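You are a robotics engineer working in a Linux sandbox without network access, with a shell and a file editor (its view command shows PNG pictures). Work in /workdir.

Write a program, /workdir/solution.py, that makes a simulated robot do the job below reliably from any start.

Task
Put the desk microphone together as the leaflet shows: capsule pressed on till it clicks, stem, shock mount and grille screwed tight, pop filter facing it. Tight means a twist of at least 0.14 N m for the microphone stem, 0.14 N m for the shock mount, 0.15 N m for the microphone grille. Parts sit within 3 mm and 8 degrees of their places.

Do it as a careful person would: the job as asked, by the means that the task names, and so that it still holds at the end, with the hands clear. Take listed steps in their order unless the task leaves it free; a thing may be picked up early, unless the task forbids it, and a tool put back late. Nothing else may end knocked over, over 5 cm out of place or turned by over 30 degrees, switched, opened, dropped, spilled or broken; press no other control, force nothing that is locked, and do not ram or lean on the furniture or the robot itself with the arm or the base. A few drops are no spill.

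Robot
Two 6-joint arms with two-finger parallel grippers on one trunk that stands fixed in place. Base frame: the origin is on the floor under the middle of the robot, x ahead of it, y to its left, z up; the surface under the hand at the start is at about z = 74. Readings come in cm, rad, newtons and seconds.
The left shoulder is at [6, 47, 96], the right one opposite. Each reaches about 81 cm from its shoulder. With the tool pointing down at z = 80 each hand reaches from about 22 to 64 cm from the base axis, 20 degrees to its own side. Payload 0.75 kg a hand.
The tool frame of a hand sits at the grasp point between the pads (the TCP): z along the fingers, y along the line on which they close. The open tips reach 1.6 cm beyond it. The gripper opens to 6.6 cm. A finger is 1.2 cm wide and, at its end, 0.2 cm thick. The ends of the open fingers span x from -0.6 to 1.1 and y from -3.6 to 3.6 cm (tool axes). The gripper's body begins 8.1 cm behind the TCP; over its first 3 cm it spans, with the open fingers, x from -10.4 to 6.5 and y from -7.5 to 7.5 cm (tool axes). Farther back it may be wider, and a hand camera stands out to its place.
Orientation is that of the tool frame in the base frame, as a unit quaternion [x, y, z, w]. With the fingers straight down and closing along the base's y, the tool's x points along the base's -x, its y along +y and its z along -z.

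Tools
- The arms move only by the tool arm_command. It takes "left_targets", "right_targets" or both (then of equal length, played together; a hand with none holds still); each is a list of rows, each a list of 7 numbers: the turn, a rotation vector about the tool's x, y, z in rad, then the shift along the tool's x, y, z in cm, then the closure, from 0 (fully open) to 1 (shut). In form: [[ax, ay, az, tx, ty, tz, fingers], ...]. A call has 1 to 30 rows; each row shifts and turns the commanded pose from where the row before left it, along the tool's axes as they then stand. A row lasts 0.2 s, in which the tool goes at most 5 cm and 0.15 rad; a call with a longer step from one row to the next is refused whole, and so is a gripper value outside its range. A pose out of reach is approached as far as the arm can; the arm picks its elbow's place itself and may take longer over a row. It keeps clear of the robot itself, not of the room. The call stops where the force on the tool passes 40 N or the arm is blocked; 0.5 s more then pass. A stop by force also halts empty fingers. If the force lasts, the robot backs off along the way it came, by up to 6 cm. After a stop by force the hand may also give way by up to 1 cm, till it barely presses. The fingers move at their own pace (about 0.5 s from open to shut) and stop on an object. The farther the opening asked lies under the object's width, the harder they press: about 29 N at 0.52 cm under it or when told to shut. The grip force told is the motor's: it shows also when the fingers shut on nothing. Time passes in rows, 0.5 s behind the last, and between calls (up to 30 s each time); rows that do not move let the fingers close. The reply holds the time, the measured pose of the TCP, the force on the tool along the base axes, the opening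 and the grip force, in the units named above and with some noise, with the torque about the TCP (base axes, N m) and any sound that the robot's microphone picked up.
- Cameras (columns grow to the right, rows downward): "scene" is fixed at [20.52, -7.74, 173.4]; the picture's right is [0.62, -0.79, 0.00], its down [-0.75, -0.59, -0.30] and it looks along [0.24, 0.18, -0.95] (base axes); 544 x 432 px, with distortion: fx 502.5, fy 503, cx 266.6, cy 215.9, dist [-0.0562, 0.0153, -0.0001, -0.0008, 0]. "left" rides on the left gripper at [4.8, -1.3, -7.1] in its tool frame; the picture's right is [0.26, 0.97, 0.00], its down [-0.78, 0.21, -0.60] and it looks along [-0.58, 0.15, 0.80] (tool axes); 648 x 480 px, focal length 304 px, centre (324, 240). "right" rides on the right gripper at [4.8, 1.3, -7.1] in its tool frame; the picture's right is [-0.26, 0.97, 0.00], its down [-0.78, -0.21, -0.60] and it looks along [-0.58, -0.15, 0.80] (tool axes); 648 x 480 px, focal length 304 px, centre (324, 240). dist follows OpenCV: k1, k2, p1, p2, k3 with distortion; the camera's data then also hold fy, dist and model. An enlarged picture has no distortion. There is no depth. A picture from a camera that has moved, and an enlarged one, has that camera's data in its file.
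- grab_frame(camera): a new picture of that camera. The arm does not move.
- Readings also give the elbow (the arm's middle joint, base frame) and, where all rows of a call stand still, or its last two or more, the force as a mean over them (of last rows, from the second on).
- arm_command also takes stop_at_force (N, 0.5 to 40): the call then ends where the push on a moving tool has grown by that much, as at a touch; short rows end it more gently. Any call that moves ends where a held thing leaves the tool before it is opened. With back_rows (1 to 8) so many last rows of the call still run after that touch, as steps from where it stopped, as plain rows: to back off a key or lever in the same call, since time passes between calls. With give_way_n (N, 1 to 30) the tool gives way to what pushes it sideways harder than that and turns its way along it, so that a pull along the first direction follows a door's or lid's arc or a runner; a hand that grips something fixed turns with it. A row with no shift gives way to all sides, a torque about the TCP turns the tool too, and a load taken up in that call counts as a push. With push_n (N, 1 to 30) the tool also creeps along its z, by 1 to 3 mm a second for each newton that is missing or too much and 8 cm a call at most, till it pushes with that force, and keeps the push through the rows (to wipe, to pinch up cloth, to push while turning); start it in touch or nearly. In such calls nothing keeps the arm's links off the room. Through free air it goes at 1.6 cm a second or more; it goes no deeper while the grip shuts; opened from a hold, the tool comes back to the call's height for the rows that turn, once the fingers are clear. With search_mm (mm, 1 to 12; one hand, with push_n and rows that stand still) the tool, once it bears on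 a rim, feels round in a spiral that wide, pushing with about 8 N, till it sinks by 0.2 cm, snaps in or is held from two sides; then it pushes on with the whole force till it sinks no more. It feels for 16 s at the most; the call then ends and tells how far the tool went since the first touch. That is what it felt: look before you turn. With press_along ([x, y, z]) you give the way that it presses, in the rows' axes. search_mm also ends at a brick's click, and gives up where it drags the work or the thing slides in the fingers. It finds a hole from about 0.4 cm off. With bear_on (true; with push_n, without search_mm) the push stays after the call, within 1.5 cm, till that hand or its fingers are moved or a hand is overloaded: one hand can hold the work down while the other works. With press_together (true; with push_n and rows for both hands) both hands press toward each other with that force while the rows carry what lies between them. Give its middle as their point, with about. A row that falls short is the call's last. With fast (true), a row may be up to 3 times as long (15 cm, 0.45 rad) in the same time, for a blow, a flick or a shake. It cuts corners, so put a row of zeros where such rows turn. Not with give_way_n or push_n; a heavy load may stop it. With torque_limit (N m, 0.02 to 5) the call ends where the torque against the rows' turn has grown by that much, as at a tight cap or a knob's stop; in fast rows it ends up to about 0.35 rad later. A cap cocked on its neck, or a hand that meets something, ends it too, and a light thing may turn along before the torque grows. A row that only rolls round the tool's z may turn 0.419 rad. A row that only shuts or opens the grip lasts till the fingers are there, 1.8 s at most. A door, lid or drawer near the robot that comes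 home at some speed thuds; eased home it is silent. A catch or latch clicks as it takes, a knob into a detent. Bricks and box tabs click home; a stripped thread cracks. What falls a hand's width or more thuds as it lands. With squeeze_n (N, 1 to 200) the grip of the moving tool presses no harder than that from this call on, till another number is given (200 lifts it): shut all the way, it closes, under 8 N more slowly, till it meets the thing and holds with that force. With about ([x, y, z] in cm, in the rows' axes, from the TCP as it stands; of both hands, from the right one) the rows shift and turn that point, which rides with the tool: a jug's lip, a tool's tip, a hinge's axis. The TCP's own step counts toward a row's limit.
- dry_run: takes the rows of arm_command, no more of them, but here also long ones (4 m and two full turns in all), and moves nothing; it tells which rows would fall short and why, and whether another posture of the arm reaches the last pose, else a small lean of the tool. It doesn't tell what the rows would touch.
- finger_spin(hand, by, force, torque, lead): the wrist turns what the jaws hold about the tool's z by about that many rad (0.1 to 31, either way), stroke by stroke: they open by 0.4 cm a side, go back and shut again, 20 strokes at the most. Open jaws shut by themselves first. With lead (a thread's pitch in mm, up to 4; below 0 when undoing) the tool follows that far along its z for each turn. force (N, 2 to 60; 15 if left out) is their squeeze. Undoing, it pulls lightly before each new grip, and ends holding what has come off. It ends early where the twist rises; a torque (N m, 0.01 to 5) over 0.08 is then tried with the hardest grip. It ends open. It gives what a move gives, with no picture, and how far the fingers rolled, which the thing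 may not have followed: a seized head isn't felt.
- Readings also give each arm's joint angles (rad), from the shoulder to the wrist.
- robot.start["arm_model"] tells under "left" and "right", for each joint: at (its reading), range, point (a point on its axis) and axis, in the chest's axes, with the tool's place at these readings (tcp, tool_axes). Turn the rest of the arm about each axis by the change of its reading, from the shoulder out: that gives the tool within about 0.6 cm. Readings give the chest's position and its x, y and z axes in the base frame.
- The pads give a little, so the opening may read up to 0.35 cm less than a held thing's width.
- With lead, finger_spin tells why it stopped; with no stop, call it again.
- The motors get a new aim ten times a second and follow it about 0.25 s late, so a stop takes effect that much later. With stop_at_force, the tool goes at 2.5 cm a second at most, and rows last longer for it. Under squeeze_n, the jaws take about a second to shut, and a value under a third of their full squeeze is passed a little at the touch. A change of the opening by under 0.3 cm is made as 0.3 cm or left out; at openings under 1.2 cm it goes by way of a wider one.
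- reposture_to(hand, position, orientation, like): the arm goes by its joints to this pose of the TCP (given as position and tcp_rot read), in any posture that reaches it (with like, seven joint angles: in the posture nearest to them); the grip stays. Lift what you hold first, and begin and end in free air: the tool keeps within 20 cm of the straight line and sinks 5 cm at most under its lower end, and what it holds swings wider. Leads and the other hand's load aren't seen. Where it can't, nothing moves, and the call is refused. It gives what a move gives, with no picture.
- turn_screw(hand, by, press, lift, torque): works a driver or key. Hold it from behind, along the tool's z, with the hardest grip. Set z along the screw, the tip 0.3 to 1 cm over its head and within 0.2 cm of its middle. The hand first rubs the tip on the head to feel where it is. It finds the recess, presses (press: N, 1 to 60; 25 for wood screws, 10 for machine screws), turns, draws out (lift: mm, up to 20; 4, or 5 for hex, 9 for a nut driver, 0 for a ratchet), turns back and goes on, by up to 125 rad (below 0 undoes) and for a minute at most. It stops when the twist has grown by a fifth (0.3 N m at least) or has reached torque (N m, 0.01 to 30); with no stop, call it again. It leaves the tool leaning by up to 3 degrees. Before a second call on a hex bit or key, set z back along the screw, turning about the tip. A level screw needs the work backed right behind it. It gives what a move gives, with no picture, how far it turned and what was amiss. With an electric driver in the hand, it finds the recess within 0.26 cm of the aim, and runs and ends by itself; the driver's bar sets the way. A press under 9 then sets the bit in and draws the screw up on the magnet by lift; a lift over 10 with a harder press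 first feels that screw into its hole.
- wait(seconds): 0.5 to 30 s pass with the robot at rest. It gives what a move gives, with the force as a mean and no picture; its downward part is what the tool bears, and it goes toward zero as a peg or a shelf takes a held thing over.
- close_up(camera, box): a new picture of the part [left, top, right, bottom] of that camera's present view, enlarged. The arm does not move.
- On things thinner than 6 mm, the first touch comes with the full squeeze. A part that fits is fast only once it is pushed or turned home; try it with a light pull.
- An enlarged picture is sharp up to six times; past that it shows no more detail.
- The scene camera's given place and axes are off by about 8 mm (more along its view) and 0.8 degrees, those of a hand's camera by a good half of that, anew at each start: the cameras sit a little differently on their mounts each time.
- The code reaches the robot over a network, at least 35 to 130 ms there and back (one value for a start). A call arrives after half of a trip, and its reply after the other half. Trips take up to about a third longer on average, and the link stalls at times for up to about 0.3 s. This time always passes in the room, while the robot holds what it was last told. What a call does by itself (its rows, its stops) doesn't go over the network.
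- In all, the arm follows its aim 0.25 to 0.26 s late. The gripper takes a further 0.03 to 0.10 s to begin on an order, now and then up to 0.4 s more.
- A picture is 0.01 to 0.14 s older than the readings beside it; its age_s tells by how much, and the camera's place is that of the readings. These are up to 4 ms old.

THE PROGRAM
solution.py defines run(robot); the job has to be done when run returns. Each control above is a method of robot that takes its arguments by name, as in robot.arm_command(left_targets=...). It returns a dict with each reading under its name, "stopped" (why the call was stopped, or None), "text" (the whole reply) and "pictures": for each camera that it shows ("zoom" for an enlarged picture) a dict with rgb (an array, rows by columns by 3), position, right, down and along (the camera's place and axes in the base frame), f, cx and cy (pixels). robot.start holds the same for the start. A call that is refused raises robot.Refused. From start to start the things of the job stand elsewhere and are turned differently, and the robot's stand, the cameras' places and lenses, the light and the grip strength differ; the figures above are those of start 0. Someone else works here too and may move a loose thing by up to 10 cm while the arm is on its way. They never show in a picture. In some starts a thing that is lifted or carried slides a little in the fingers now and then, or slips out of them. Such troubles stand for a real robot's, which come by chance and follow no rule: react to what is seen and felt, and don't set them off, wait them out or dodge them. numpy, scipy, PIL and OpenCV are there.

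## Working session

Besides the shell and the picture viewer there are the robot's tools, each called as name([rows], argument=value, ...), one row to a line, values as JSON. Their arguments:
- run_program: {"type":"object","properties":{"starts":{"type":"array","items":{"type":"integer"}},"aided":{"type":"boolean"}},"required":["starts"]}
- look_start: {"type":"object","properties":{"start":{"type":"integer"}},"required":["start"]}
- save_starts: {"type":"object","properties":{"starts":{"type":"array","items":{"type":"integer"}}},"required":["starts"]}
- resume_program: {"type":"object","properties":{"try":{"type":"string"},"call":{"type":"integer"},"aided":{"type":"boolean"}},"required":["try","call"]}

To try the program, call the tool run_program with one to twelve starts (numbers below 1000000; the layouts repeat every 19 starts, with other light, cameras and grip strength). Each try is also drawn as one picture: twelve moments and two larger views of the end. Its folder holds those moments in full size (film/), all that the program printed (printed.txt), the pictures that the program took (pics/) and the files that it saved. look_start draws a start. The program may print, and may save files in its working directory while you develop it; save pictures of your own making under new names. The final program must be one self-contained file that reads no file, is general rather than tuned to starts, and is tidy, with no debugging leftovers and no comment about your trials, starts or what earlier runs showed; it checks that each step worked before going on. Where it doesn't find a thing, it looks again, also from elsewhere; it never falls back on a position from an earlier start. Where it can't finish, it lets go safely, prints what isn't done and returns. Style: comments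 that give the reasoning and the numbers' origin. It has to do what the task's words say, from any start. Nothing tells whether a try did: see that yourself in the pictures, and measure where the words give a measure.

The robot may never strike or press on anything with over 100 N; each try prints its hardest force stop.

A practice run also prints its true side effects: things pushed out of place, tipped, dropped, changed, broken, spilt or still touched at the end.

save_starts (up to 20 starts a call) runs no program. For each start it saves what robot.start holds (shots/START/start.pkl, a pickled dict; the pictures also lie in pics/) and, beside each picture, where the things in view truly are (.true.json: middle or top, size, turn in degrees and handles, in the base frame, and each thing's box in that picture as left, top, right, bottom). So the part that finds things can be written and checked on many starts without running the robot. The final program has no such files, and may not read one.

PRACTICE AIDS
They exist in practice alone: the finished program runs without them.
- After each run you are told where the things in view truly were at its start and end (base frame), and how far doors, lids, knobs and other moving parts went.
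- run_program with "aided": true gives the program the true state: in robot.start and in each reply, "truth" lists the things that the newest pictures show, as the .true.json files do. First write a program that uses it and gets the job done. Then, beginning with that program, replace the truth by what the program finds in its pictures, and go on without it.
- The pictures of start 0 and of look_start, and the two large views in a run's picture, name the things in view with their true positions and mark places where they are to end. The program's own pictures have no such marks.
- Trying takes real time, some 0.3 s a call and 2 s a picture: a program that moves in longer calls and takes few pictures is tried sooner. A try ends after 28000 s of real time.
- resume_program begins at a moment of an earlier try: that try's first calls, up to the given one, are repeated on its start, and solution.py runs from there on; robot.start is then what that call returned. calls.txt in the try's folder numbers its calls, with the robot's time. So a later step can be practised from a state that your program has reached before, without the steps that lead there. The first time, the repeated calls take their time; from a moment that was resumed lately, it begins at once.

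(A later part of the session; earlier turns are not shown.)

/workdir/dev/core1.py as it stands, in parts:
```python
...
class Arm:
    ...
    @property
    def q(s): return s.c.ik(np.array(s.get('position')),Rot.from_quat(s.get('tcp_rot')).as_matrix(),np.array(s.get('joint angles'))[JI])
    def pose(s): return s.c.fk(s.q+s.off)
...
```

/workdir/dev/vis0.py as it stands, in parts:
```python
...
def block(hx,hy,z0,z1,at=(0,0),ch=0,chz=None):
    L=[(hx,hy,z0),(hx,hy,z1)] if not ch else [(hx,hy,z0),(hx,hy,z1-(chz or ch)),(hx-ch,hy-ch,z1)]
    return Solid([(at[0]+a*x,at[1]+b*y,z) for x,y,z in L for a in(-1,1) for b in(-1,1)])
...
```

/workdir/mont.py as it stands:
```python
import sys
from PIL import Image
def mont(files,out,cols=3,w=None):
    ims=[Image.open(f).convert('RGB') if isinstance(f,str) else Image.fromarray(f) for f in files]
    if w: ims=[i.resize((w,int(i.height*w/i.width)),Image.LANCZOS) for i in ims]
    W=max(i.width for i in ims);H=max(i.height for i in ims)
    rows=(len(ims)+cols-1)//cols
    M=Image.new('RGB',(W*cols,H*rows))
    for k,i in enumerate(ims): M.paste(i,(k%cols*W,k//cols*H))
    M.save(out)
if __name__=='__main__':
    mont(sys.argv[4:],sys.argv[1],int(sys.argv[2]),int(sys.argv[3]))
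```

```bash
mkdir -p /workdir/src; cd /workdir; cat > src/a_head.py <<'E'
"""Put the desk microphone together, in the leaflet's order.

The scene camera finds the parts. Each arm then calibrates itself on pictures of the base, because its
readings are off by degrees and the joints take a part from about 0.15 cm only. The base is slid to where
the right hand can stand upright over it. Each part is then fetched, measured in the fingers, felt onto
its seat, screwed or pressed home, and looked at again.

Units: cm, rad, N. A pose is a 4 x 4 matrix in the base frame.
"""
import itertools

import cv2
import numpy as np
from scipy.ndimage import distance_transform_edt
from scipy.optimize import least_squares
from scipy.spatial import ConvexHull
from scipy.spatial.transform import Rotation

TABLE = 74.0
X, Y, UP = np.eye(3)
DEG = np.pi / 180


class Trouble(Exception):
    """A step did not go as planned; the caller looks again and retries."""


# ---------------------------------------------------------------- poses

def shift(vector):
    T = np.eye(4)
    T[:3, 3] = vector
    return T


def turn(vector):
    T = np.eye(4)
    T[:3, :3] = cv2.Rodrigues(np.asarray(vector, float))[0]
    return T


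def inverse(T):
    return np.block([[T[:3, :3].T, -T[:3, :3].T @ T[:3, 3:]], [T[3:]]])


def apply(T, points):
    return np.asarray(points, float) @ T[:3, :3].T + T[:3, 3]


def placed(T, position):
    """The orientation of T at another position."""
    return shift(position - T[:3, 3]) @ T


def difference(A, B):
    """Turn (about A's origin) and shift that take pose A to pose B, in base axes."""
    return np.r_[Rotation.from_matrix(B[:3, :3] @ A[:3, :3].T).as_rotvec(), B[:3, 3] - A[:3, 3]]


def nudged(T, change):
    """The reverse of difference."""
    return placed(turn(change[:3]) @ T, T[:3, 3] + change[3:])


def aligning(a, b):
    """The least turn that takes direction a to direction b."""
    axis = np.cross(a, b)
    return turn(axis / (norm(axis) + 1e-12) * np.arctan2(norm(axis), a @ b))


def norm(vectors):
    return np.linalg.norm(vectors, axis=-1)


def bearing(vector):
    return np.arctan2(vector[1], vector[0])


def wrapped(angle, period=2 * np.pi):
    return (angle + period / 2) % period - period / 2


def hand_pose(heading, lean=0.0):
    """Fingers down with the tool's -x along heading, then leaning toward it (which lowers the camera)."""
    return turn(UP * heading) @ turn(Y * (np.pi - lean))


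def grid(xs, ys):
    return np.stack(np.meshgrid(xs, ys, [0.0], indexing="ij"), -1).reshape(-1, 3)

E
cat > src/b_shapes.py <<'E'

# ---------------------------------------------------------------- shapes

class Solid:
    """A convex piece of a thing, with what is needed to draw its edges and to hide others."""

    def __init__(self, corners):
        self.corners = np.asarray(corners, float)
        hull = ConvexHull(self.corners)
        planes = hull.equations
        self.planes = np.unique(planes.round(5), axis=0)
        face, side = np.nonzero(hull.neighbors > np.arange(len(planes))[:, None])
        faces = planes[np.c_[face, hull.neighbors[face, side]]]
        ends = hull.simplices[face[:, None], (side[:, None] + [1, 2]) % 3]
        bend = (faces[:, 0, :3] * faces[:, 1, :3]).sum(1)
        real = bend < 0.99999
        self.edges, self.faces = self.corners[ends[real]], faces[real]
        self.sharp = bend[real] < 0.8  # flatter bends are facets of a round face and don't show

    def hides(self, eye, points):
        """Which points lie behind this solid; it is shrunk a little so as not to hide its own edges."""
        normals, offsets = self.planes[:, :3], self.planes[:, 3] + 0.02
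        a, b = normals @ eye + offsets, points @ normals.T + offsets
        crossing = a / (a - b + 1e-12)
        enters = np.where((a > 0) & (b < 0), crossing, 0).max(1)
        leaves = np.where((a < 0) & (b > 0), crossing, 1).min(1)
        return ~((a > 0) & (b >= 0)).any(1) & (enters < leaves)


def lathe(profile, y=0.0):
    angles = np.arange(32) * np.pi / 16
    return Solid([(r * np.cos(a), y + r * np.sin(a), z) for r, z in profile for a in angles])


def rod(radius, low, high, y=0.0):
    return lathe([(radius, low), (radius, high)], y)


def dome(radius, low, high):
    return [(radius * np.cos(a), low + (high - low) * np.sin(a)) for a in np.linspace(0, np.pi / 2, 7)]


def slab(half_x, half_y, levels, radius=0.0, y=0.0):
    """A block with upright edges rounded to radius; each level is (inset, height)."""
    return Solid([(sx * (half_x - radius - inset + radius * np.cos(a)),
                   y + sy * (half_y - radius - inset + radius * np.sin(a)), z)
                  for inset, z in levels for a in np.linspace(0, np.pi / 2, 7) for sx in (-1, 1) for sy in (-1, 1)])


def square_peg(low, high, y=0.0):
    return slab(0.4, 0.4, [(0, low), (0, high - 0.2), (0.1, high)], y=y)


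def disc(radius, half):
    angles = np.arange(48) * np.pi / 24
    return Solid([(radius * np.cos(a), y, 6 + radius * np.sin(a)) for a in angles for y in (-half, half)])


def outline(solids, eye, spacing):
    """Points along the edges that show from eye, and the edges' directions there."""
    points, directions = [], []
    for solid in solids:
        front = solid.faces[..., :3] @ eye + solid.faces[..., 3] > 0
        edges = solid.edges[(front[:, 0] != front[:, 1]) | (solid.sharp & front.all(1))]
        spans = edges[:, 1] - edges[:, 0]
        run = np.r_[0, np.cumsum(norm(spans))]
        at = np.arange(spacing / 2, run[-1], spacing)
        k = np.searchsorted(run, at) - 1
        directions.append(spans[k] / norm(spans[k])[:, None])
        points.append(edges[k, 0] + directions[-1] * (at - run[k])[:, None])
    points, directions = np.concatenate(points), np.concatenate(directions)
    seen = ~np.any([solid.hides(eye, points) for solid in solids], 0)
    return points[seen], directions[seen]


# All sizes were measured in enlarged pictures. A part's origin is the middle of its underside.
STUD = np.array([0, 1.63, 0])  # the microphone's axis on the base
PEG = np.array([0, -5.0, 0])  # the post's axis on the base
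SHAPES = {
    "base": [slab(5.5, 7.15, [(0, 0), (0, 0.98), (0.04, 1.06), (0.12, 1.1)], 2.2),
             lathe([(1.8, 1.1), (1.4, 2.05)], STUD[1]),
             lathe([(0.38, 2.05), (0.38, 3.05), (0.31, 3.15)], STUD[1]), square_peg(1.1, 2.5, PEG[1])],
    "stem": [rod(1.35, 0, 1.3), rod(0.95, 1.3, 3.6), lathe([(0.35, 3.6), (0.35, 4.5), (0.28, 4.6)])],
    "mount": [rod(1.5, 0, 1.47), rod(2.45, 1.47, 4.4), rod(2.9, 2.8, 3.4), rod(2.14, 4.4, 4.41)],
    "body": [rod(2.1, 0, 5.5), rod(2.1, 5.5, 5.9), rod(2.1, 5.9, 7.75), lathe([(1.73, 7.75), (1.73, 8.2), (1.62, 8.4)]),
             lathe([(0.28, 8.4), (0.28, 8.95), (0.2, 9.15)])],
    "capsule": [lathe([(1.05, 0), (1.05, 1.6), (0.9, 1.8)])],
    "grille": [rod(2.1, 0, 3.42), lathe(dome(2.1, 3.42, 4.4))],
    "foam": [lathe([(2.85, 0)] + dome(2.85, 3.78, 5.6))],
    "post": [slab(0.9, 0.9, [(0, 0), (0, 2.16)]), rod(0.6, 2.16, 9.84), rod(0.82, 9.84, 10.22), square_peg(10.22, 11.7)],
    "filter": [slab(0.9, 0.9, [(0, 0), (0, 2.1)]), disc(4, 0.45), disc(3.47, 0.46)],
    "board": [slab(8, 3, [(0, 0), (0, 1.2)])],
}

# One finger, from its pad outward (y): a wedge that widens from the tip toward the gripper's body.
FINGER = [(0.1, 0, 1.6), (1.1, 0, 1.6), (0.1, 0.2, 1.6), (1.1, 0.2, 1.6), (-1.7, 0, -3), (2.1, 0, -3), (-1.7, 2, -3),
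          (3.3, 2, -3), (-2.8, 0, -8), (2.8, 0, -8), (-2.8, 2.4, -8), (3.3, 2.4, -8)]
FINGERS = {side: Solid(np.array(FINGER) * [1, side, 1]) for side in (-1, 1)}

E
cat > src/c_vision.py <<'E'

# ---------------------------------------------------------------- pictures

def camera_pose(data):
    T = shift(data["position"])
    T[:3, :3] = Rotation.from_matrix(np.c_[data["right"], data["down"], data["along"]]).as_matrix()
    return T


class Picture:
    """A pinhole picture, its camera's pose, and the solids (with their poses) known to be in the way."""

    def __init__(self, data, pose, blockers=()):
        self.rgb, self.pose, self.blockers = data["rgb"], pose, list(blockers)
        self.focal, self.centre = data["f"], np.array([data["cx"], data["cy"]])
        self.size = np.array(self.rgb.shape[1::-1])
        # The root lifts the dark parts' edges to about the strength of the bright ones'.
        self.smooth = cv2.GaussianBlur(np.sqrt(self.rgb.astype("f4") * 255), (0, 0), 1.0)

    @property
    def eye(self):
        return self.pose[:3, 3]

    def project(self, points):
        local = (points - self.eye) @ self.pose[:3, :3]
        return self.focal * local[..., :2] / np.maximum(local[..., 2:], 0.1) + self.centre

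    def ray(self, pixel):
        return self.pose[:3, :3] @ np.r_[(pixel - self.centre) / self.focal, 1]

    def scale(self, point):
        """Pixels per cm at that point."""
        return self.focal / norm(point - self.eye)

    def inside(self, pixels, border=3):
        return ((pixels > border) & (pixels < self.size - 1 - border)).all(-1)

    def lookup(self, image, pixels):
        pixels = np.clip(pixels + 0.5, 0, self.size - 1).astype(int)
        return image[pixels[..., 1], pixels[..., 0]]

    def blocked(self, points, blockers):
        hidden = np.zeros(len(points), bool)
        for solid, T in blockers:
            back = inverse(T)
            hidden |= solid.hides(apply(back, self.eye), apply(back, points))
        return hidden

    def outline(self, solids, T, spacing):
        """The visible edge points of a shape at pose T, their pixels and the edges' normals in the picture."""
        points, directions = outline(solids, apply(inverse(T), self.eye), spacing)
        points = apply(T, points)
        pixels = self.project(points)
        along = self.project(points + 0.01 * directions @ T[:3, :3].T) - pixels
        normals = along[:, ::-1] * [1, -1] / (norm(along)[:, None] + 1e-9)
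        seen = self.inside(pixels) & ~self.blocked(points, self.blockers)
        return points[seen], pixels[seen], normals[seen]

    def edges(self, pixels, normals, spread):
        """How far along each normal (px) the likeliest edge lies, and a weight from its strength."""
        reach = int(3 * spread) + 2
        steps = np.arange(-reach - 1, reach + 2)
        line = pixels[:, None] + normals[:, None] * steps[:, None]
        aside = (normals[:, ::-1] * [1, -1])[:, None]
        profile = sum(cv2.remap(self.smooth, (line + k * aside).astype("f4"), None, cv2.INTER_LINEAR,
                                borderMode=cv2.BORDER_REPLICATE) for k in (-1.5, 0, 1.5))
        slope = norm(profile[:, 2:] - profile[:, :-2]) / 6
        before, here, after = slope[:, :-2], slope[:, 1:-1], slope[:, 2:]
        peaks = (here >= after) & (here > before) & (here > 1.5)  # grain stays under 1.5 levels per pixel
        merit = peaks * np.sqrt(here) * np.exp(-0.5 * (steps[2:-2] / spread) ** 2)
        best = np.arange(len(pixels)), merit.argmax(1)
        a, b, c = before[best], here[best], after[best]
        found = merit[best] > 0.3
        offsets = steps[2:-2][best[1]] + 0.5 * (a - c) / (a - 2 * b + c - 1e-9)
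        return np.where(found, offsets, 0), found * np.minimum(b / 8, 1)


class Fit:
    """The pose near a guess at which a shape's edges lie best on a picture's.

    sigma tells how far the guess may be off: three turns, then three shifts, along the axes of frame.
    reach (cm) is how far off an edge is looked for at first. quality is the share of the visible outline
    that ends within a pixel of an edge, and information the inverse covariance that the picture gives.
    """

    def __init__(self, picture, solids, guess, sigma, reach=0.4, frame=np.eye(4)):
        axes = np.kron(np.eye(2), frame[:3, :3])
        prior = axes @ np.diag(1 / np.square(sigma)) @ axes.T
        scale = picture.scale(guess[:3, 3])
        self.pose, self.quality, self.information = guess, 0.0, np.zeros((6, 6))
        for spread in np.geomspace(max(reach * scale, 2), 1.5, 7):
            points, pixels, normals = picture.outline(solids, self.pose, 4 / scale)
            if len(points) < 10:
                return
            offsets, strengths = picture.edges(pixels, normals, spread)
            motions = [np.cross(axis, points - self.pose[:3, 3]) for axis in np.eye(3)] + list(np.eye(3))
            J = np.array([((picture.project(points + 1e-3 * m) - pixels) * normals).sum(1) / 1e-3 for m in motions]).T
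            change, gone = np.zeros(6), difference(guess, self.pose)
            for _ in range(4):
                misses = offsets - J @ change
                weights = strengths / (1 + (2 * misses / spread) ** 2) ** 2 / spread ** 2
                self.information = J.T @ (J * weights[:, None])
                change = np.linalg.solve(self.information + prior, J.T @ (weights * offsets) - prior @ gone)
            self.pose = nudged(self.pose, change)
        self.quality = np.mean((abs(misses) < 1) & (strengths > 0.2))

E
cat > src/d_arm.py <<'E'

# ---------------------------------------------------------------- the arms

OPEN = 6.6
TIP = 1.6  # the fingertips lie this far beyond the TCP


def about(axis, angles):
    """Rotation matrices about y (axis 1) or z (axis 2), for one angle or many."""
    R = np.zeros(np.shape(angles) + (3, 3))
    i, j = (axis + 1) % 3, (axis + 2) % 3
    R[..., axis, axis] = 1
    R[..., i, i] = R[..., j, j] = np.cos(angles)
    R[..., j, i] = np.sin(angles)
    R[..., i, j] = -np.sin(angles)
    return R


class Chain:
    """An arm's geometry: shoulder swing and lift, elbow, and a ball wrist (twist, bend, roll).

    The left arm reads its swing, twist and roll the other way round; here both count like the right.
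    """

    JOINTS = [0, 1, 3, 4, 5, 6]  # the readings' third joint is fixed

    def __init__(self, model, chest):
        points = np.array(model["point"]) + chest
        self.shoulder = points[1]
        upper = points[3] - points[1]
        self.lengths = norm(np.array([upper, points[5] - points[3], model["tcp"] + chest - points[5]]))
        self.kink = np.arccos(upper[2] / self.lengths[0]) - model["at"][1]
        self.signs = np.where([1, 0, 0, 1, 0, 1], model["axis"][0][2], 1)
        self.limits = np.array(model["range"])[self.JOINTS].T

    def links(self, q):
        """The elbow's and the wrist's places and the tool's pose, for one set of angles or many."""
        q = np.moveaxis(q, -1, 0)
        swing = about(2, q[0])
        forearm = swing @ about(1, q[1] + q[2])
        elbow = self.shoulder + self.lengths[0] * (swing @ about(1, q[1] + self.kink))[..., 2]
        wrist = elbow + self.lengths[1] * forearm[..., 2]
        T = np.zeros(q.shape[1:] + (4, 4)) + np.eye(4)
        T[..., :3, :3] = forearm @ about(2, q[3]) @ about(1, q[4]) @ about(2, q[5])
        T[..., :3, 3] = wrist + self.lengths[2] * T[..., :3, 2]
        return elbow, wrist, T

    def tool(self, q):
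        return self.links(q)[2]

    def to_wrist(self, T):
        return T[:3, 3] - self.lengths[2] * T[:3, 2] - self.shoulder

    def spare(self, T):
        """How much farther the arm could stretch at that tool pose."""
        return self.lengths[:2].sum() - norm(self.to_wrist(T))

    def angles(self, T):
        """The joint angles for a tool pose (stretching as far as it goes), with the forearm twisted least."""
        wrist, (upper, fore, _) = self.to_wrist(T), self.lengths
        elbow = np.arccos(np.clip((wrist @ wrist - upper ** 2 - fore ** 2) / (2 * upper * fore), -1, 1))
        lift = np.arctan2(norm(wrist[:2]), wrist[2]) - np.arctan2(fore * np.sin(elbow), upper + fore * np.cos(elbow))
        R = (about(2, bearing(wrist)) @ about(1, lift + elbow)).T @ T[:3, :3]
        twist = wrapped(bearing(R[:, 2]), np.pi)
        R = about(2, twist).T @ R
        return np.array([bearing(wrist), lift - self.kink, elbow + self.kink, twist,
                         np.arctan2(R[0, 2], R[2, 2]), np.arctan2(R[1, 0], R[1, 1])])

    def reach(self, T, spare=1.5):
        """The joint angles for T if it leaves that much stretch and 0.2 rad in each joint, else None."""
        if self.spare(T) >= spare:
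            q = self.angles(T)
            if (q > self.limits[0] + 0.2).all() and (q < self.limits[1] - 0.2).all():
                return q
        return None


class Arm:
    """One arm and its camera, moved in true poses: the readings corrected by the calibration."""

    def __init__(self, robot, side):
        self.robot, self.side = robot, side
        self.readings = robot.start
        self.chain = Chain(robot.start["arm_model"][side], np.array(robot.start["chest position"]))
        self.mount = inverse(self.read_pose()) @ camera_pose(robot.start["pictures"][side])
        self.errors = np.zeros(12)  # the joints' zero errors, then the turn and shift of the camera on its mount
        self.slack = np.zeros(6)  # how far friction leaves each joint behind its command
        self.doubt = np.full(6, 10.0)  # the variance of that estimate
        self.gap = OPEN  # the opening asked for
        self.load = None  # the Load in the fingers

    def read(self, name):
        return self.readings[f"{self.side}_{name}"]

    def read_pose(self):
        return shift(self.read("position")) @ turn(Rotation.from_quat(self.read("tcp_rot")).as_rotvec())

    @property
    def q(self):
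        """The true joint angles. The pose reads finer than the joints, except with the wrist straight."""
        coarse = np.array(self.read("joint angles"))[Chain.JOINTS] * self.chain.signs
        fine = self.chain.angles(self.read_pose())
        return (fine if abs(fine - coarse).max() < 0.02 else coarse) + self.errors[:6]

    @property
    def pose(self):
        return self.chain.tool(self.q)

    def heading(self, point):
        return bearing(point - self.chain.shoulder)

    def camera(self, q_read, errors):
        """The camera's true pose at these joint readings, given these errors."""
        return self.chain.tool(q_read + errors[:6]) @ shift(errors[9:]) @ self.mount @ turn(errors[6:9])

    def look(self):
        data = self.robot.grab_frame(camera=self.side)["pictures"][self.side]
        q_read = self.chain.angles(camera_pose(data) @ inverse(self.mount))
        tool, half = self.chain.tool(q_read + self.errors[:6]), self.read("finger_gap") / 2
        blockers = [(solid, tool @ shift(Y * side * half)) for side, solid in FINGERS.items()]
        picture = Picture(data, self.camera(q_read, self.errors), blockers)
        picture.q_read, picture.tool = q_read, tool
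        return picture

    def send(self, steps, **options):
        """Run rows (turn and shift) with the present grip; tells why they were stopped, if they were."""
        rows = [[*map(float, step), 1 - self.gap / OPEN] for step in steps]
        for first in range(0, len(rows), 30):
            self.readings = self.robot.arm_command(**{f"{self.side}_targets": rows[first:first + 30]}, **options)
            if self.readings["stopped"]:
                self.slack, self.doubt = np.zeros(6), np.full(6, 10.0)  # a stop resets the command to the reading
                break
        return self.readings["stopped"]

    def lag(self, q):
        """Sag and friction band of each joint (rad). Both grow with the lever of the hand's weight; the
        factors are the command less the reading, over moves in both directions at several reaches."""
        elbow, _, T = self.chain.links(q)
        out = np.array([np.cos(q[0]), np.sin(q[0]), 0])
        levers = np.array([0, (T[:3, 3] - self.chain.shoulder) @ out, (T[:3, 3] - elbow) @ out, 0, 0, 0])
        return -1e-3 * levers * [0, 0.39, 0.28, 0, 0, 0], 1e-3 * (abs(levers) * [0, 0.285, 0.25, 0, 0, 0] + [2, 0, 0, 3, 4, 3])

    def follow(self, path, touching=False, **options):
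        """Go through these joint angles, one row each, leading every joint by its sag and friction."""
        start, slack, steps = self.q, self.slack, []
        command = self.chain.tool(start - self.errors[:6] + slack + self.lag(start)[0])
        for q in path:
            sag, band = self.lag(q)
            sense = np.clip((q - start) / 2e-3, -1, 1)
            slack = self.slack + abs(sense) * (np.sign(sense) * band - self.slack)
            change = difference(command, self.chain.tool(q - self.errors[:6] + slack + sag))
            count = int(max(norm(change[:3]) / 0.145, norm(change[3:]) / 4.8)) + 1  # a row's limits
            for _ in range(count):
                steps.append((change.reshape(2, 3) @ command[:3, :3]).ravel() / count)
                command = nudged(command, change / count)
        stopped = self.send(steps, **options)
        if not stopped:
            self.slack = q + slack - self.q
        if not stopped and not touching:
            # In free air a joint that moved trails by just its band; what is left over is an error of the estimate.
            moved = self.q - start
            seen = np.where((abs(moved) > 3e-3) & (moved * (q - start) > 0), np.sign(moved) * band,
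                            np.clip(self.slack, -band, band))
            self.doubt += 0.05 + (abs(q - start).max() / 0.1) ** 2
            gain = self.doubt / (self.doubt + 1) * (seen != self.slack)
            self.slack += gain * (seen - self.slack)
            self.doubt *= 1 - gain
        return stopped

    def line(self, goal, step=1.5):
        start = self.pose
        change = difference(start, goal)
        count = int(max(norm(change[:3]) / 0.1, norm(change[3:]) / step)) + 1
        return [self.chain.angles(nudged(start, change * k / count)) for k in range(1, count + 1)]

    def arc(self, corners):
        """Joint angles from corner to corner, spaced to 1.6 cm and 0.12 rad of the tool: a stretched arm
        that is driven faster trails so far that it counts as blocked."""
        path = []
        for a, b in zip(corners, corners[1:]):
            fine = np.linspace(a, b, 60)
            T = self.chain.tool(fine)
            turned = Rotation.from_matrix(T[1:, :3, :3] @ T[:-1, :3, :3].transpose(0, 2, 1)).magnitude()
            rows = np.r_[0, np.cumsum(np.maximum(norm(np.diff(T[:, :3, 3], axis=0)) / 1.6, turned / 0.12))]
            for share in np.interp(np.linspace(0, rows[-1], int(rows[-1]) + 2)[1:], rows, np.linspace(0, 1, 60)):
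                path.append(a + (b - a) * share)
        return path

    def move(self, goal, **options):
        return self.follow(self.line(goal), **options)

    def glide(self, goal, step=1.0):
        """A straight move in short calls, each aimed anew; it keeps within about 0.1 cm of the line."""
        start = self.pose
        change = difference(start, goal)
        count = int(norm(change[3:]) / step) + 1
        for k in range(1, count + 1):
            self.move(nudged(start, change * k / count))

    def fingers(self, gap):
        self.gap = min(gap, OPEN)
        self.send([np.zeros(6)])
        return self.read("finger_gap")

E
cat > tmp/t.py <<'E'
import pickle
for f in 'a_head b_shapes c_vision d_arm'.split(): exec(open(f'src/{f}.py').read())
np.set_printoptions(suppress=True,linewidth=200,precision=3)
class R: pass
for st in (0,8,16):
  R.start=pickle.load(open(f'shots/{st}/start.pkl','rb'))
  for h in('left','right'):
    A=Arm(R,h); print(A.chain.lengths,A.chain.kink,A.q,np.array(A.read('joint angles'))[Chain.JOINTS],difference(A.pose,A.read_pose()))
print(A.mount)
S=pickle.load(open('runs/038_start1/shots.pkl','rb'))
R.start=pickle.load(open(f'shots/1/start.pkl','rb'))
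for h in('left','right'):
  A=Arm(R,h); A.readings=S[-1]['read']; print(A.q,A.read('joint angles'))
E
python3 tmp/t.py
```

```text
[30.582 29.998 19.972] 0.19589384930348208 [-0.588  0.046  1.734  0.     1.376 -0.584] [0.588 0.045 1.733 0.    1.377 0.585] [-0.  0.  0.  0. -0.  0.]
[30.589 29.997 19.973] 0.19612324848467544 [1.062 0.322 1.122 0.    1.714 1.056] [1.063 0.321 1.122 0.    1.714 1.058] [-0.  0. -0. -0. -0.  0.]
[30.588 30.002 19.972] 0.19583838515646237 [-0.88   0.141  1.337  0.002  1.677 -0.876] [0.88  0.141 1.335 0.    1.679 0.874] [-0. -0. -0.  0.  0.  0.]
[30.588 30.006 19.968] 0.19575029539618355 [-0.606  0.042  1.704  0.002  1.424 -0.604] [-0.604  0.042  1.703  0.     1.426 -0.604] [-0. -0. -0.  0. -0.  0.]
[30.587 30.003 19.978] 0.19606349141742535 [ 0.456  0.067  1.799 -0.     1.303  0.452] [-0.456  0.068  1.798  0.     1.304 -0.452] [-0.  0. -0.  0.  0.  0.]
[30.586 29.998 19.972] 0.19596952746931018 [ 0.302  0.003  1.748 -0.003  1.402  0.302] [ 0.3    0.003  1.747 -0.002  1.403  0.3  ] [ 0.  0.  0. -0.  0. -0.]
[[-0.255 -0.776 -0.577  4.77 ]
 [ 0.967 -0.206 -0.15   1.198]
 [-0.002 -0.596  0.803 -7.   ]
 [ 0.     0.     0.     1.   ]]
[-0.964  0.826  1.701  0.64  -1.035 -0.223] [0.965, 0.826, 0.0, 1.702, -0.639, -1.031, 0.22]
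[0.91  0.521 1.294 0.063 1.327 1.088] [0.909, 0.522, 0.0, 1.29, 0.065, 1.332, 1.086]
```

```bash
cd /workdir; cat > tmp/t.py <<'E'
import pickle
for f in 'a_head b_shapes c_vision d_arm'.split(): exec(open(f'src/{f}.py').read())
np.set_printoptions(suppress=True,linewidth=200,precision=3)
class R: pass
for st in (1,17):
  R.start=pickle.load(open(f'shots/{st}/start.pkl','rb')); S=pickle.load(open(f'runs/006_start{st}/shots.pkl','rb'))
  for h in('left','right'):
    A=Arm(R,h); D=[]
    for s in S:
      if s['cam']==h: A.readings=s['read']; D.append(difference(A.mount,inverse(A.read_pose())@camera_pose(s['pic'])))
    print(A.mount[:3,3],np.mean(D,0),np.std(D,0))
for st in range(8):
  R.start=pickle.load(open(f'shots/{st}/start.pkl','rb')); print([Arm(R,h).mount[:3,2:].T.ravel() for h in('left','right')])
E
python3 tmp/t.py
```

```text
[ 4.756 -1.319 -7.102] [-0.    -0.     0.001  0.006  0.055  0.003] [0.001 0.001 0.001 0.014 0.025 0.022]
[ 4.849  1.307 -7.01 ] [-0.002  0.     0.    -0.022  0.002  0.   ] [0.001 0.001 0.001 0.031 0.021 0.016]
[ 4.746 -1.265 -7.124] [-0.002 -0.001  0.     0.037  0.025  0.026] [0.001 0.001 0.001 0.026 0.02  0.016]
[ 4.859  1.263 -7.022] [-0.001  0.    -0.002 -0.004  0.035 -0.001] [0.001 0.001 0.001 0.02  0.032 0.021]
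[array([-0.576,  0.153,  0.803,  4.85 , -1.292, -7.093]), array([-0.578, -0.155,  0.801,  4.788,  1.31 , -7.021])]
[array([-0.577,  0.152,  0.803,  4.756, -1.319, -7.102]), array([-0.577, -0.155,  0.802,  4.849,  1.307, -7.01 ])]
[array([-0.577,  0.154,  0.802,  4.786, -1.233, -7.118]), array([-0.576, -0.153,  0.803,  4.805,  1.249, -7.035])]
[array([-0.577,  0.153,  0.802,  4.762, -1.225, -7.102]), array([-0.576, -0.153,  0.803,  4.833,  1.201, -6.988])]
[array([-0.576,  0.152,  0.803,  4.709, -1.224, -7.108]), array([-0.577, -0.154,  0.802,  4.855,  1.229, -6.974])]
[array([-0.576,  0.151,  0.803,  4.746, -1.259, -7.111]), array([-0.576, -0.154,  0.803,  4.829,  1.219, -6.985])]
[array([-0.577,  0.152,  0.802,  4.814, -1.33 , -7.121]), array([-0.579, -0.153,  0.801,  4.848,  1.335, -6.978])]
[array([-0.578,  0.154,  0.802,  4.771, -1.316, -7.101]), array([-0.577, -0.153,  0.802,  4.852,  1.263, -7.043])]
```

```bash
cd /workdir; python3 - <<'E'
s=open('src/d_arm.py').read()
s=s.replace('''        q_read = self.chain.angles(camera_pose(data) @ inverse(self.mount))
        tool, half = self.chain.tool(q_read + self.errors[:6]), self.read("finger_gap") / 2
        blockers = [(solid, tool @ shift(Y * side * half)) for side, solid in FINGERS.items()]
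        picture = Picture(data, self.camera(q_read, self.errors), blockers)
        picture.q_read, picture.tool = q_read, tool
        return picture
''','''        blockers = [(solid, self.pose @ shift(Y * side * self.read("finger_gap") / 2)) for side, solid in FINGERS.items()]
        return Picture(data, self.camera(self.q - self.errors[:6], self.errors), blockers)
''')
open('src/d_arm.py','w').write(s)
E
cat > src/gather.py <<'E'

import pickle,time,os
np.set_printoptions(suppress=True,linewidth=200,precision=2)
LOG=open('log.txt','w')
def log(*a): print(*a,file=LOG,flush=True)
class Cell:
    def __init__(self, robot):
        self.robot = robot
        self.left, self.right = self.arms = Arm(robot, "left"), Arm(robot, "right")
        self.scene_pose = camera_pose(robot.start["pictures"]["scene"])
        self.sightings = []

    def overview(self):
        """One sharp picture of the work area, pieced together from enlargements of the scene camera's view."""
        data = self.robot.start["pictures"]["scene"]
        whole = Picture(data, camera_pose(data))
        area = grid(np.arange(22, 78, 3), np.arange(-52, 46, 3)) + UP * TABLE
        zoom = 11 / whole.scale(area.mean(0))  # 11 px per cm shows the smallest part 23 px wide
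        pixels = whole.project(np.r_[area, area + UP * 8])
        pixels = pixels[whole.inside(pixels)]
        low, tile = pixels.min(0), whole.size / zoom
        size = (np.ptp(pixels, axis=0) * zoom).astype(int)
        centre = (whole.centre - low) * zoom
        canvas = np.full((size[1], size[0], 3), 128, np.uint8)
        for index in np.unique((pixels - low) // (0.9 * tile), axis=0):
            corner = np.clip(low + (0.9 * index - 0.05) * tile, 0, whole.size - tile)
            box = [int(v) for v in (*corner, *(corner + tile))]
            piece = self.robot.close_up(camera="scene", box=box)["pictures"]["zoom"]
            k = whole.focal * zoom / piece["f"]
            cv2.warpAffine(piece["rgb"], np.c_[np.eye(2) * k, centre - k * np.array([piece["cx"], piece["cy"]])],
                           tuple(size.tolist()), canvas, borderMode=cv2.BORDER_TRANSPARENT)
        return Picture(dict(rgb=canvas, f=whole.focal * zoom, cx=centre[0], cy=centre[1]), self.scene_pose)

def viewpoint(arm, target, heading, lean, roll, distance):
    aim = arm.mount[:3, :3] @ [0, -0.42, 1]
    T = hand_pose(heading, lean) @ turn(UP * roll) @ aligning(aim / norm(aim), UP)
    sight = hand_pose(heading, lean)[:3, 2]
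    return placed(T, target - distance * sight - T[:3, :3] @ arm.mount[:3, 3])

def sight(picture, solids, guess):
    "search by turning the camera"
    points, pixels, normals = picture.outline(solids, guess, .5)
    gx, gy = (cv2.Sobel(picture.smooth, -1, a, b) / 8 for a, b in ((1, 0), (0, 1)))
    D = grid(np.arange(-60, 61, 2), np.arange(-60, 61, 2))[:, :2]; best=(-1,); c=pixels.mean(0)
    for a in (-.09,-.06, -.03, 0, .03, .06,.09):
        for k in (.95, 1, 1.05):
            q = (pixels - c) @ about(2, a)[:2, :2].T * k + c + D[:, None]
            sc = np.minimum(norm(picture.lookup(gx, q) * normals[:, :1] + picture.lookup(gy, q) * normals[:, 1:]), 10).mean(1)
            if sc.max() > best[0]: best = (sc.max(), D[sc.argmax()], a)
    r = picture.ray(c); r /= norm(r)
    Q = shift(picture.eye) @ aligning(r, picture.ray(c + best[1])) @ turn(r * best[2]) @ shift(-picture.eye)
    return Q @ guess

def truth_pose(t):
    T = turn(UP * t['yaw'] * DEG) @ turn(Y * t['tilt'] * DEG); return placed(T, t['centre'] - T[:3, 2] * t['size'][2] / 2)
NAMES={'microphone base':'base','microphone stem':'stem','shock mount':'mount','microphone body':'body','microphone capsule':'capsule','microphone grille':'grille','foam windshield':'foam','pop filter post':'post','pop filter':'filter','peg board':'board'}
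def run(robot):
    c = Cell(robot); out=[]
    def keep(tag,pic,arm=None):
        cv2.imwrite(f'k{len(out)}.png',pic.rgb[...,::-1]); out.append(dict(tag=tag,f=pic.focal,cx=pic.centre[0],cy=pic.centre[1],pose=pic.pose,side=arm and arm.side,q=arm and arm.q-arm.errors[:6],gap=arm and arm.read('finger_gap')))
    def home(arm):
        q=arm.chain.angles(placed(hand_pose(0), arm.chain.shoulder+[22,0,8])); arm.follow(arm.arc([arm.q,q]))
    for arm in c.arms: home(arm)
    keep('scene',c.overview())
    truth={t['name']:t for t in robot.start['truth']+robot.grab_frame(camera='scene')['truth']}
    P={NAMES[n]:truth_pose(t) for n,t in truth.items() if n in NAMES}; B=placed(P['base'],np.r_[P['base'][:2,3],74])
    for arm in c.arms:
        for k,roll in enumerate((0,70,140,100,30,-40,-110,-140,-70,0)):
            want=np.array([(0,25,-25)[k%3],(20,45)[k%2],(26,32,32,26)[k%4]]); opts=[]
            for side,lean,dist in itertools.product((-25,-12,0,12,25),range(10,61,5),(26,29,32,36,40)):
                T=viewpoint(arm,B[:3,3],arm.heading(B[:3,3])+side*DEG,lean*DEG,roll*DEG,dist); q=arm.chain.reach(T,2.5)
                low=apply(T,[(0,3.5,1.6),(0,-3.5,1.6),(6.5,0,-7),(-10.4,0,-10),(0,7.5,-8),(0,-7.5,-8)])
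                if q is not None and q[4]>.35 and low[:,2].min()>91 and low[:,0].max()<63: opts.append((norm((np.array([side,lean,dist])-want)/[25,15,8]),q))
            if not opts: log('no view',arm.side,roll); continue
            q=min(opts,key=lambda o:o[0])[1]; s=arm.follow(arm.arc([arm.q,q])); 
            if s: log(s)
            keep('cal',arm.look(),arm)
        for n,T in P.items():
            if n in('base','board') or min(c.arms,key=lambda a:norm(a.chain.shoulder-T[:3,3])) is not arm: continue
            p=T[:3,3]+UP*SHAPES[n][-1].corners[:,2].max()*.6*T[2,2]
            for lean in range(20,61,5):
                V=viewpoint(arm,p,arm.heading(p),lean*DEG,0,24); q=arm.chain.reach(V,2)
                if q is not None and V[2,3]>87: break
            else: continue
            arm.follow(arm.arc([arm.q,(arm.q+q)/2-[0,.12,0,0,0,0],q])); keep(n,arm.look(),arm)
        home(arm)
    pickle.dump(dict(pics=out,truth=truth,start={k:v for k,v in robot.start.items()}),open('data.pkl','wb'))
E
cat src/a_head.py src/b_shapes.py src/c_vision.py src/d_arm.py src/gather.py > solution.py
```

```text
(no output)
```

run_program(starts=[0,2,8,18], aided=true)

```text
start 0: the program ran to its end; ended at 140 s after 74 calls; force stops 0; side effects: none; picture: runs/045_start0/film.png
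truly, at the start (base frame, cm): microphone base middle [60.4, 10.2, 75.6], turned -82.0 degrees; microphone body middle [46.9, 16.9, 78.6], turned 103.0 degrees; foam windshield middle [41.1, -3.4, 76.8], turned -8.0 degrees; pop filter post middle [50.5, -8.5, 81.0], turned -59.0 degrees; pop filter middle [54.9, -15.7, 80.2], turned -59.0 degrees; microphone stem middle [42.7, 6.9, 75.2], turned -72.0 degrees; shock mount middle [29.6, 16.3, 76.2], turned -41.0 degrees; microphone capsule middle [48.3, 22.2, 74.9], turned 168.0 degrees; microphone grille middle [59.7, 28.1, 76.2], turned -130.0 degrees; red sign letter middle [42.5, 36.0, 77.6], turned -98.0 degrees; pink sign letter middle [43.0, 45.5, 77.6], turned -75.0 degrees; purple sign letter middle [42.5, 55.0, 77.6], turned -102.0 degrees; green sign letter middle [63.5, 40.0, 77.6], turned 105.0 degrees; sign rail middle [53.0, 55.0, 75.5], turned -90.0 degrees; peg board middle [53.1, -12.7, 75.2], turned -59.0 degrees; grey sign letter middle [63.0, 50.0, 77.6], turned -85.0 degrees
truly, at the end (base frame, cm): microphone base middle [60.4, 10.2, 75.6], turned -82.0 degrees; microphone body middle [46.9, 16.9, 78.6], turned 103.0 degrees; foam windshield middle [41.1, -3.4, 76.8], turned -8.0 degrees; pop filter post middle [50.5, -8.5, 81.0], turned -59.0 degrees; pop filter middle [54.9, -15.7, 80.2], turned -59.0 degrees; microphone stem middle [42.7, 6.9, 75.2], turned -72.0 degrees; shock mount middle [29.6, 16.3, 76.2], turned -41.0 degrees; microphone capsule middle [48.3, 22.2, 74.9], turned 168.0 degrees; microphone grille middle [59.7, 28.1, 76.2], turned -130.0 degrees; pink sign letter middle [43.0, 45.5, 77.6], turned -75.0 degrees; purple sign letter middle [42.5, 55.0, 77.6], turned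 -102.0 degrees; red sign letter middle [42.5, 36.0, 77.6], turned -98.0 degrees; wooden grip middle [48.0, -56.0, 77.7], turned -90.0 degrees; orange sign letter middle [43.0, 64.5, 77.6], turned 80.0 degrees; sign rail middle [53.0, 55.0, 75.5], turned -90.0 degrees; blue sign letter middle [42.5, 74.0, 77.6], turned -80.0 degrees

start 2: the program ran to its end; ended at 126 s after 69 calls; force stops 0; side effects: none; picture: runs/045_start2/film.png
truly, at the start (base frame, cm): microphone base middle [56.8, -1.0, 75.6], turned 101.0 degrees; microphone body middle [41.8, 1.7, 78.6], turned 81.0 degrees; foam windshield middle [43.0, -13.6, 76.8], turned -68.0 degrees; pop filter post middle [57.6, -13.6, 81.0], turned -86.0 degrees; pop filter middle [58.1, -22.1, 80.2], turned -86.0 degrees; microphone stem middle [51.7, 9.2, 75.2], turned 1.0 degrees; shock mount middle [57.2, 16.3, 76.2], turned 77.0 degrees; microphone capsule middle [44.0, 12.7, 74.9], turned 103.0 degrees; microphone grille middle [33.1, 13.1, 76.2], turned 176.0 degrees; red sign letter middle [42.5, 26.0, 77.6], turned -98.0 degrees; peg board middle [57.9, -18.6, 75.2], turned -86.0 degrees; pink sign letter middle [43.0, 35.5, 77.6], turned -75.0 degrees; purple sign letter middle [42.5, 45.0, 77.6], turned -102.0 degrees
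truly, at the end (base frame, cm): microphone base middle [56.8, -1.0, 75.6], turned 101.0 degrees; microphone body middle [41.8, 1.7, 78.6], turned 81.0 degrees; foam windshield middle [43.0, -13.6, 76.8], turned -68.0 degrees; pop filter post middle [57.6, -13.6, 81.0], turned -86.0 degrees; pop filter middle [58.1, -22.1, 80.2], turned -86.0 degrees; microphone stem middle [51.7, 9.2, 75.2], turned 1.0 degrees; shock mount middle [57.2, 16.3, 76.2], turned 77.0 degrees; microphone capsule middle [44.0, 12.7, 74.9], turned 103.0 degrees; microphone grille middle [33.1, 13.1, 76.2], turned 176.0 degrees; red sign letter middle [42.5, 26.0, 77.6], turned -98.0 degrees; wooden grip middle [48.0, -66.0, 77.7], turned -90.0 degrees; sign rail middle [53.0, 45.0, 75.5], turned -90.0 degrees; grey sign letter middle [63.0, 40.0, 77.6], turned -85.0 degrees

start 8: the program ran to its end; ended at 144 s after 74 calls; force stops 0; side effects: none; picture: runs/045_start8/film.png
truly, at the start (base frame, cm): microphone base middle [59.7, 5.0, 75.6], turned 93.0 degrees; microphone body middle [65.4, -10.7, 78.6], turned 140.0 degrees; foam windshield middle [36.9, 10.3, 76.8], turned 161.0 degrees; pop filter post middle [55.0, -9.5, 81.0], turned -102.0 degrees; pop filter middle [53.2, -17.9, 80.2], turned -102.0 degrees; microphone stem middle [30.6, 22.2, 75.2], turned -166.0 degrees; shock mount middle [38.8, 21.4, 76.2], turned -73.0 degrees; microphone capsule middle [48.0, 20.4, 74.9], turned 83.0 degrees; microphone grille middle [59.9, 20.8, 76.2], turned -119.0 degrees; wooden grip middle [48.0, -56.0, 77.7], turned -90.0 degrees; red sign letter middle [42.5, 36.0, 77.6], turned -98.0 degrees; pink sign letter middle [43.0, 45.5, 77.6], turned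 -75.0 degrees
truly, at the end (base frame, cm): microphone base middle [59.7, 5.0, 75.6], turned 93.0 degrees; microphone body middle [65.4, -10.7, 78.6], turned 140.0 degrees; foam windshield middle [36.9, 10.3, 76.8], turned 161.0 degrees; pop filter post middle [55.0, -9.5, 81.0], turned -102.0 degrees; pop filter middle [53.2, -17.9, 80.2], turned -102.0 degrees; microphone stem middle [30.6, 22.2, 75.2], turned -166.0 degrees; shock mount middle [38.8, 21.4, 76.2], turned -73.0 degrees; microphone capsule middle [48.0, 20.4, 74.9], turned 83.0 degrees; microphone grille middle [59.9, 20.8, 76.2], turned -119.0 degrees; red sign letter middle [42.5, 36.0, 77.6], turned -98.0 degrees; wooden grip middle [48.0, -56.0, 77.7], turned -90.0 degrees; sign rail middle [53.0, 55.0, 75.5], turned -90.0 degrees

start 18: the program ran to its end; ended at 165 s after 76 calls; force stops 0; side effects: none; picture: runs/045_start18/film.png
truly, at the start (base frame, cm): microphone base middle [50.5, -6.5, 75.6], turned -94.0 degrees; microphone body middle [51.1, 5.8, 78.6], turned 170.0 degrees; foam windshield middle [47.0, -22.6, 76.8], turned 16.0 degrees; pop filter post middle [58.9, -22.3, 81.0], turned -103.0 degrees; pop filter middle [57.0, -30.6, 80.2], turned -103.0 degrees; microphone stem middle [61.7, 8.2, 75.2], turned -108.0 degrees; shock mount middle [31.4, -11.3, 76.2], turned -106.0 degrees; microphone capsule middle [48.7, -31.5, 74.9], turned 95.0 degrees; microphone grille middle [33.1, 7.5, 76.2], turned -48.0 degrees; peg board middle [57.8, -27.2, 75.2], turned -103.0 degrees; red sign letter middle [42.5, 21.0, 77.6], turned -98.0 degrees; microphone leaflet middle [74.2, -20.3, 87.3], turned -90.0 degrees; pink sign letter middle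 [43.0, 30.5, 77.6], turned -75.0 degrees; wooden grip middle [48.0, -71.0, 77.7], turned -90.0 degrees
truly, at the end (base frame, cm): microphone base middle [50.5, -6.5, 75.6], turned -94.0 degrees; microphone body middle [51.1, 5.8, 78.6], turned 170.0 degrees; foam windshield middle [47.0, -22.6, 76.8], turned 16.0 degrees; pop filter post middle [58.9, -22.3, 81.0], turned -103.0 degrees; pop filter middle [57.0, -30.6, 80.2], turned -103.0 degrees; microphone stem middle [61.7, 8.2, 75.2], turned -108.0 degrees; shock mount middle [31.4, -11.3, 76.2], turned -106.0 degrees; microphone capsule middle [48.7, -31.5, 74.9], turned 95.0 degrees; microphone grille middle [33.1, 7.5, 76.2], turned -48.0 degrees; orange sign letter middle [43.0, 49.5, 77.6], turned 80.0 degrees; purple sign letter middle [42.5, 40.0, 77.6], turned -102.0 degrees; blue sign letter middle [42.5, 59.0, 77.6], turned -80.0 degrees; pink sign letter middle [43.0, 30.5, 77.6], turned -75.0 degrees; sign rail middle [53.0, 40.0, 75.5], turned -90.0 degrees; red sign letter middle [42.5, 21.0, 77.6], turned -98.0 degrees; wooden grip middle [48.0, -71.0, 77.7], turned -90.0 degrees
```

```bash
cd /workdir; ls runs | tail -4; cat runs/045*/log.txt; python3 mont.py tmp/a.png 2 700 runs/045*/k0.png
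```

```text
045_start0
045_start18
045_start2
045_start8
```

View /workdir/tmp/a.png

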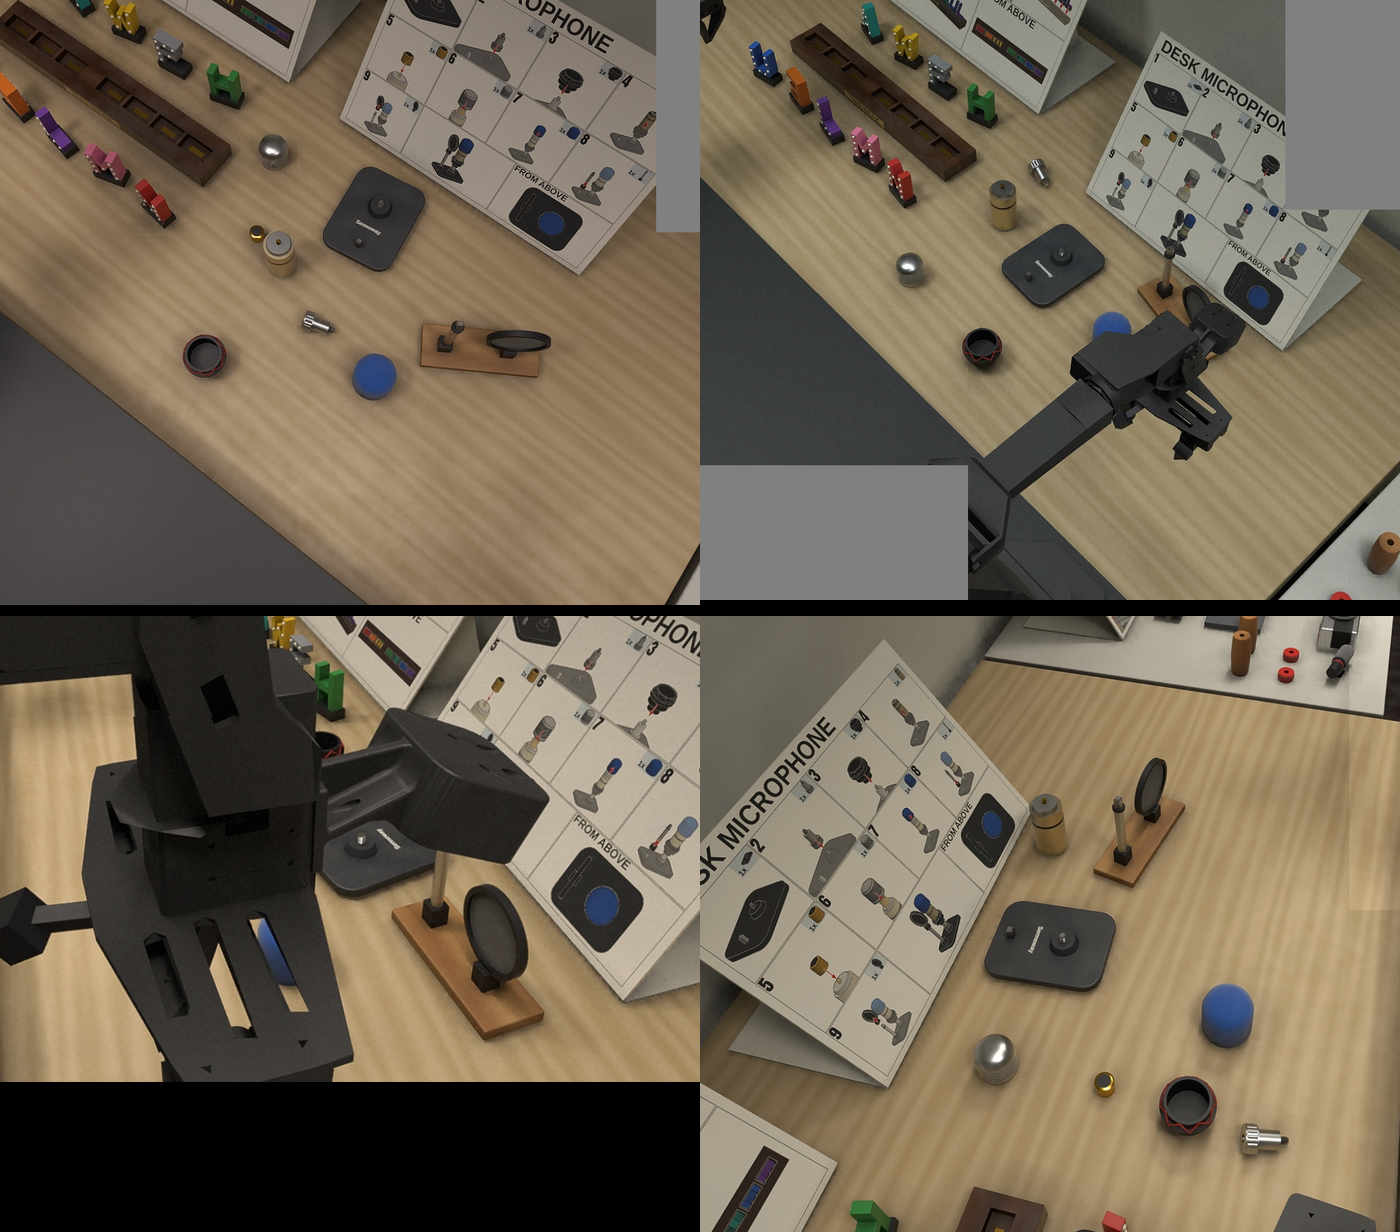

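```bash
cd /workdir; python3 - <<'E'
s=open('src/d_arm.py').read()
s=s.replace('''

def about(axis''','''

def box_points(xs, ys, zs):
    return np.array(list(itertools.product(xs, ys, zs)), float)


# Points on the gripper's rail, its camera and the block opposite, from the robot's description and pictures.
GRIPPER = np.r_[box_points([-2.8, 0, 2.8], np.linspace(-7.5, 7.5, 7), [-8.1]), box_points([4, 6.5], [-2.5, 0, 2.5], [-7, -9.5]),
                box_points([-10.4, -7, -4], [-3.5, 0, 3.5], [-10.2]), box_points([-10.4], [-3.5, 0, 3.5], [-14])]
FINGER_POINTS = np.r_[FINGER, (np.array(FINGER[:8]) + FINGER[4:]) / 2]
LINK_RADIUS = 4.5


def about(axis''',1)
s=s.replace('''    def heading(self, point):''','''    def hull(self, q, gap):
        """Points that stand for the hand and forearm at these joint angles (one set or many), and their radii."""
        finger = FINGER_POINTS + Y * gap / 2
        hand = np.r_[finger, finger * [1, -1, 1], GRIPPER, box_points([0], [0], [-14, -17])]
        elbow, wrist, T = self.chain.links(q)
        forearm = wrist[..., None, :] + (elbow - wrist)[..., None, :] * np.linspace(0, 1, 7)[:, None]
        points = np.concatenate([hand @ np.swapaxes(T[..., :3, :3], -1, -2) + T[..., None, :3, 3], forearm], -2)
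        return points, np.r_[np.zeros(len(hand) - 2), np.full(9, LINK_RADIUS)]

    def heading(self, point):''',1)
open('src/d_arm.py','w').write(s)
s=open('src/gather.py').read()
s=s.replace('''        q=arm.chain.angles(placed(hand_pose(0), arm.chain.shoulder+[22,0,8])); arm.follow(arm.arc([arm.q,q]))
''','''        q=arm.chain.angles(placed(hand_pose(0), arm.chain.shoulder+[22,0,8]))
        eye=c.scene_pose[:3,3]; rays=grid(np.arange(26,72,4),np.arange(-38,38,4))+UP*TABLE-eye; rays/=norm(rays)[:,None]
        def hides(sw):
            P,r=arm.hull(q+[sw,0,0,0,0,0],OPEN); return (norm(np.cross(rays[:,None],P-eye))<r+3).any(1).sum()
        sw=min(np.radians([0,25,-25,50,-50,75,-75]),key=hides); log(arm.side,sw,hides(sw))
        arm.follow(arm.arc([arm.q,q,q+[sw,0,0,0,0,0]]))
''')
open('src/gather.py','w').write(s)
E
cat src/a_head.py src/b_shapes.py src/c_vision.py src/d_arm.py src/gather.py > solution.py
```

```text
(no output)
```

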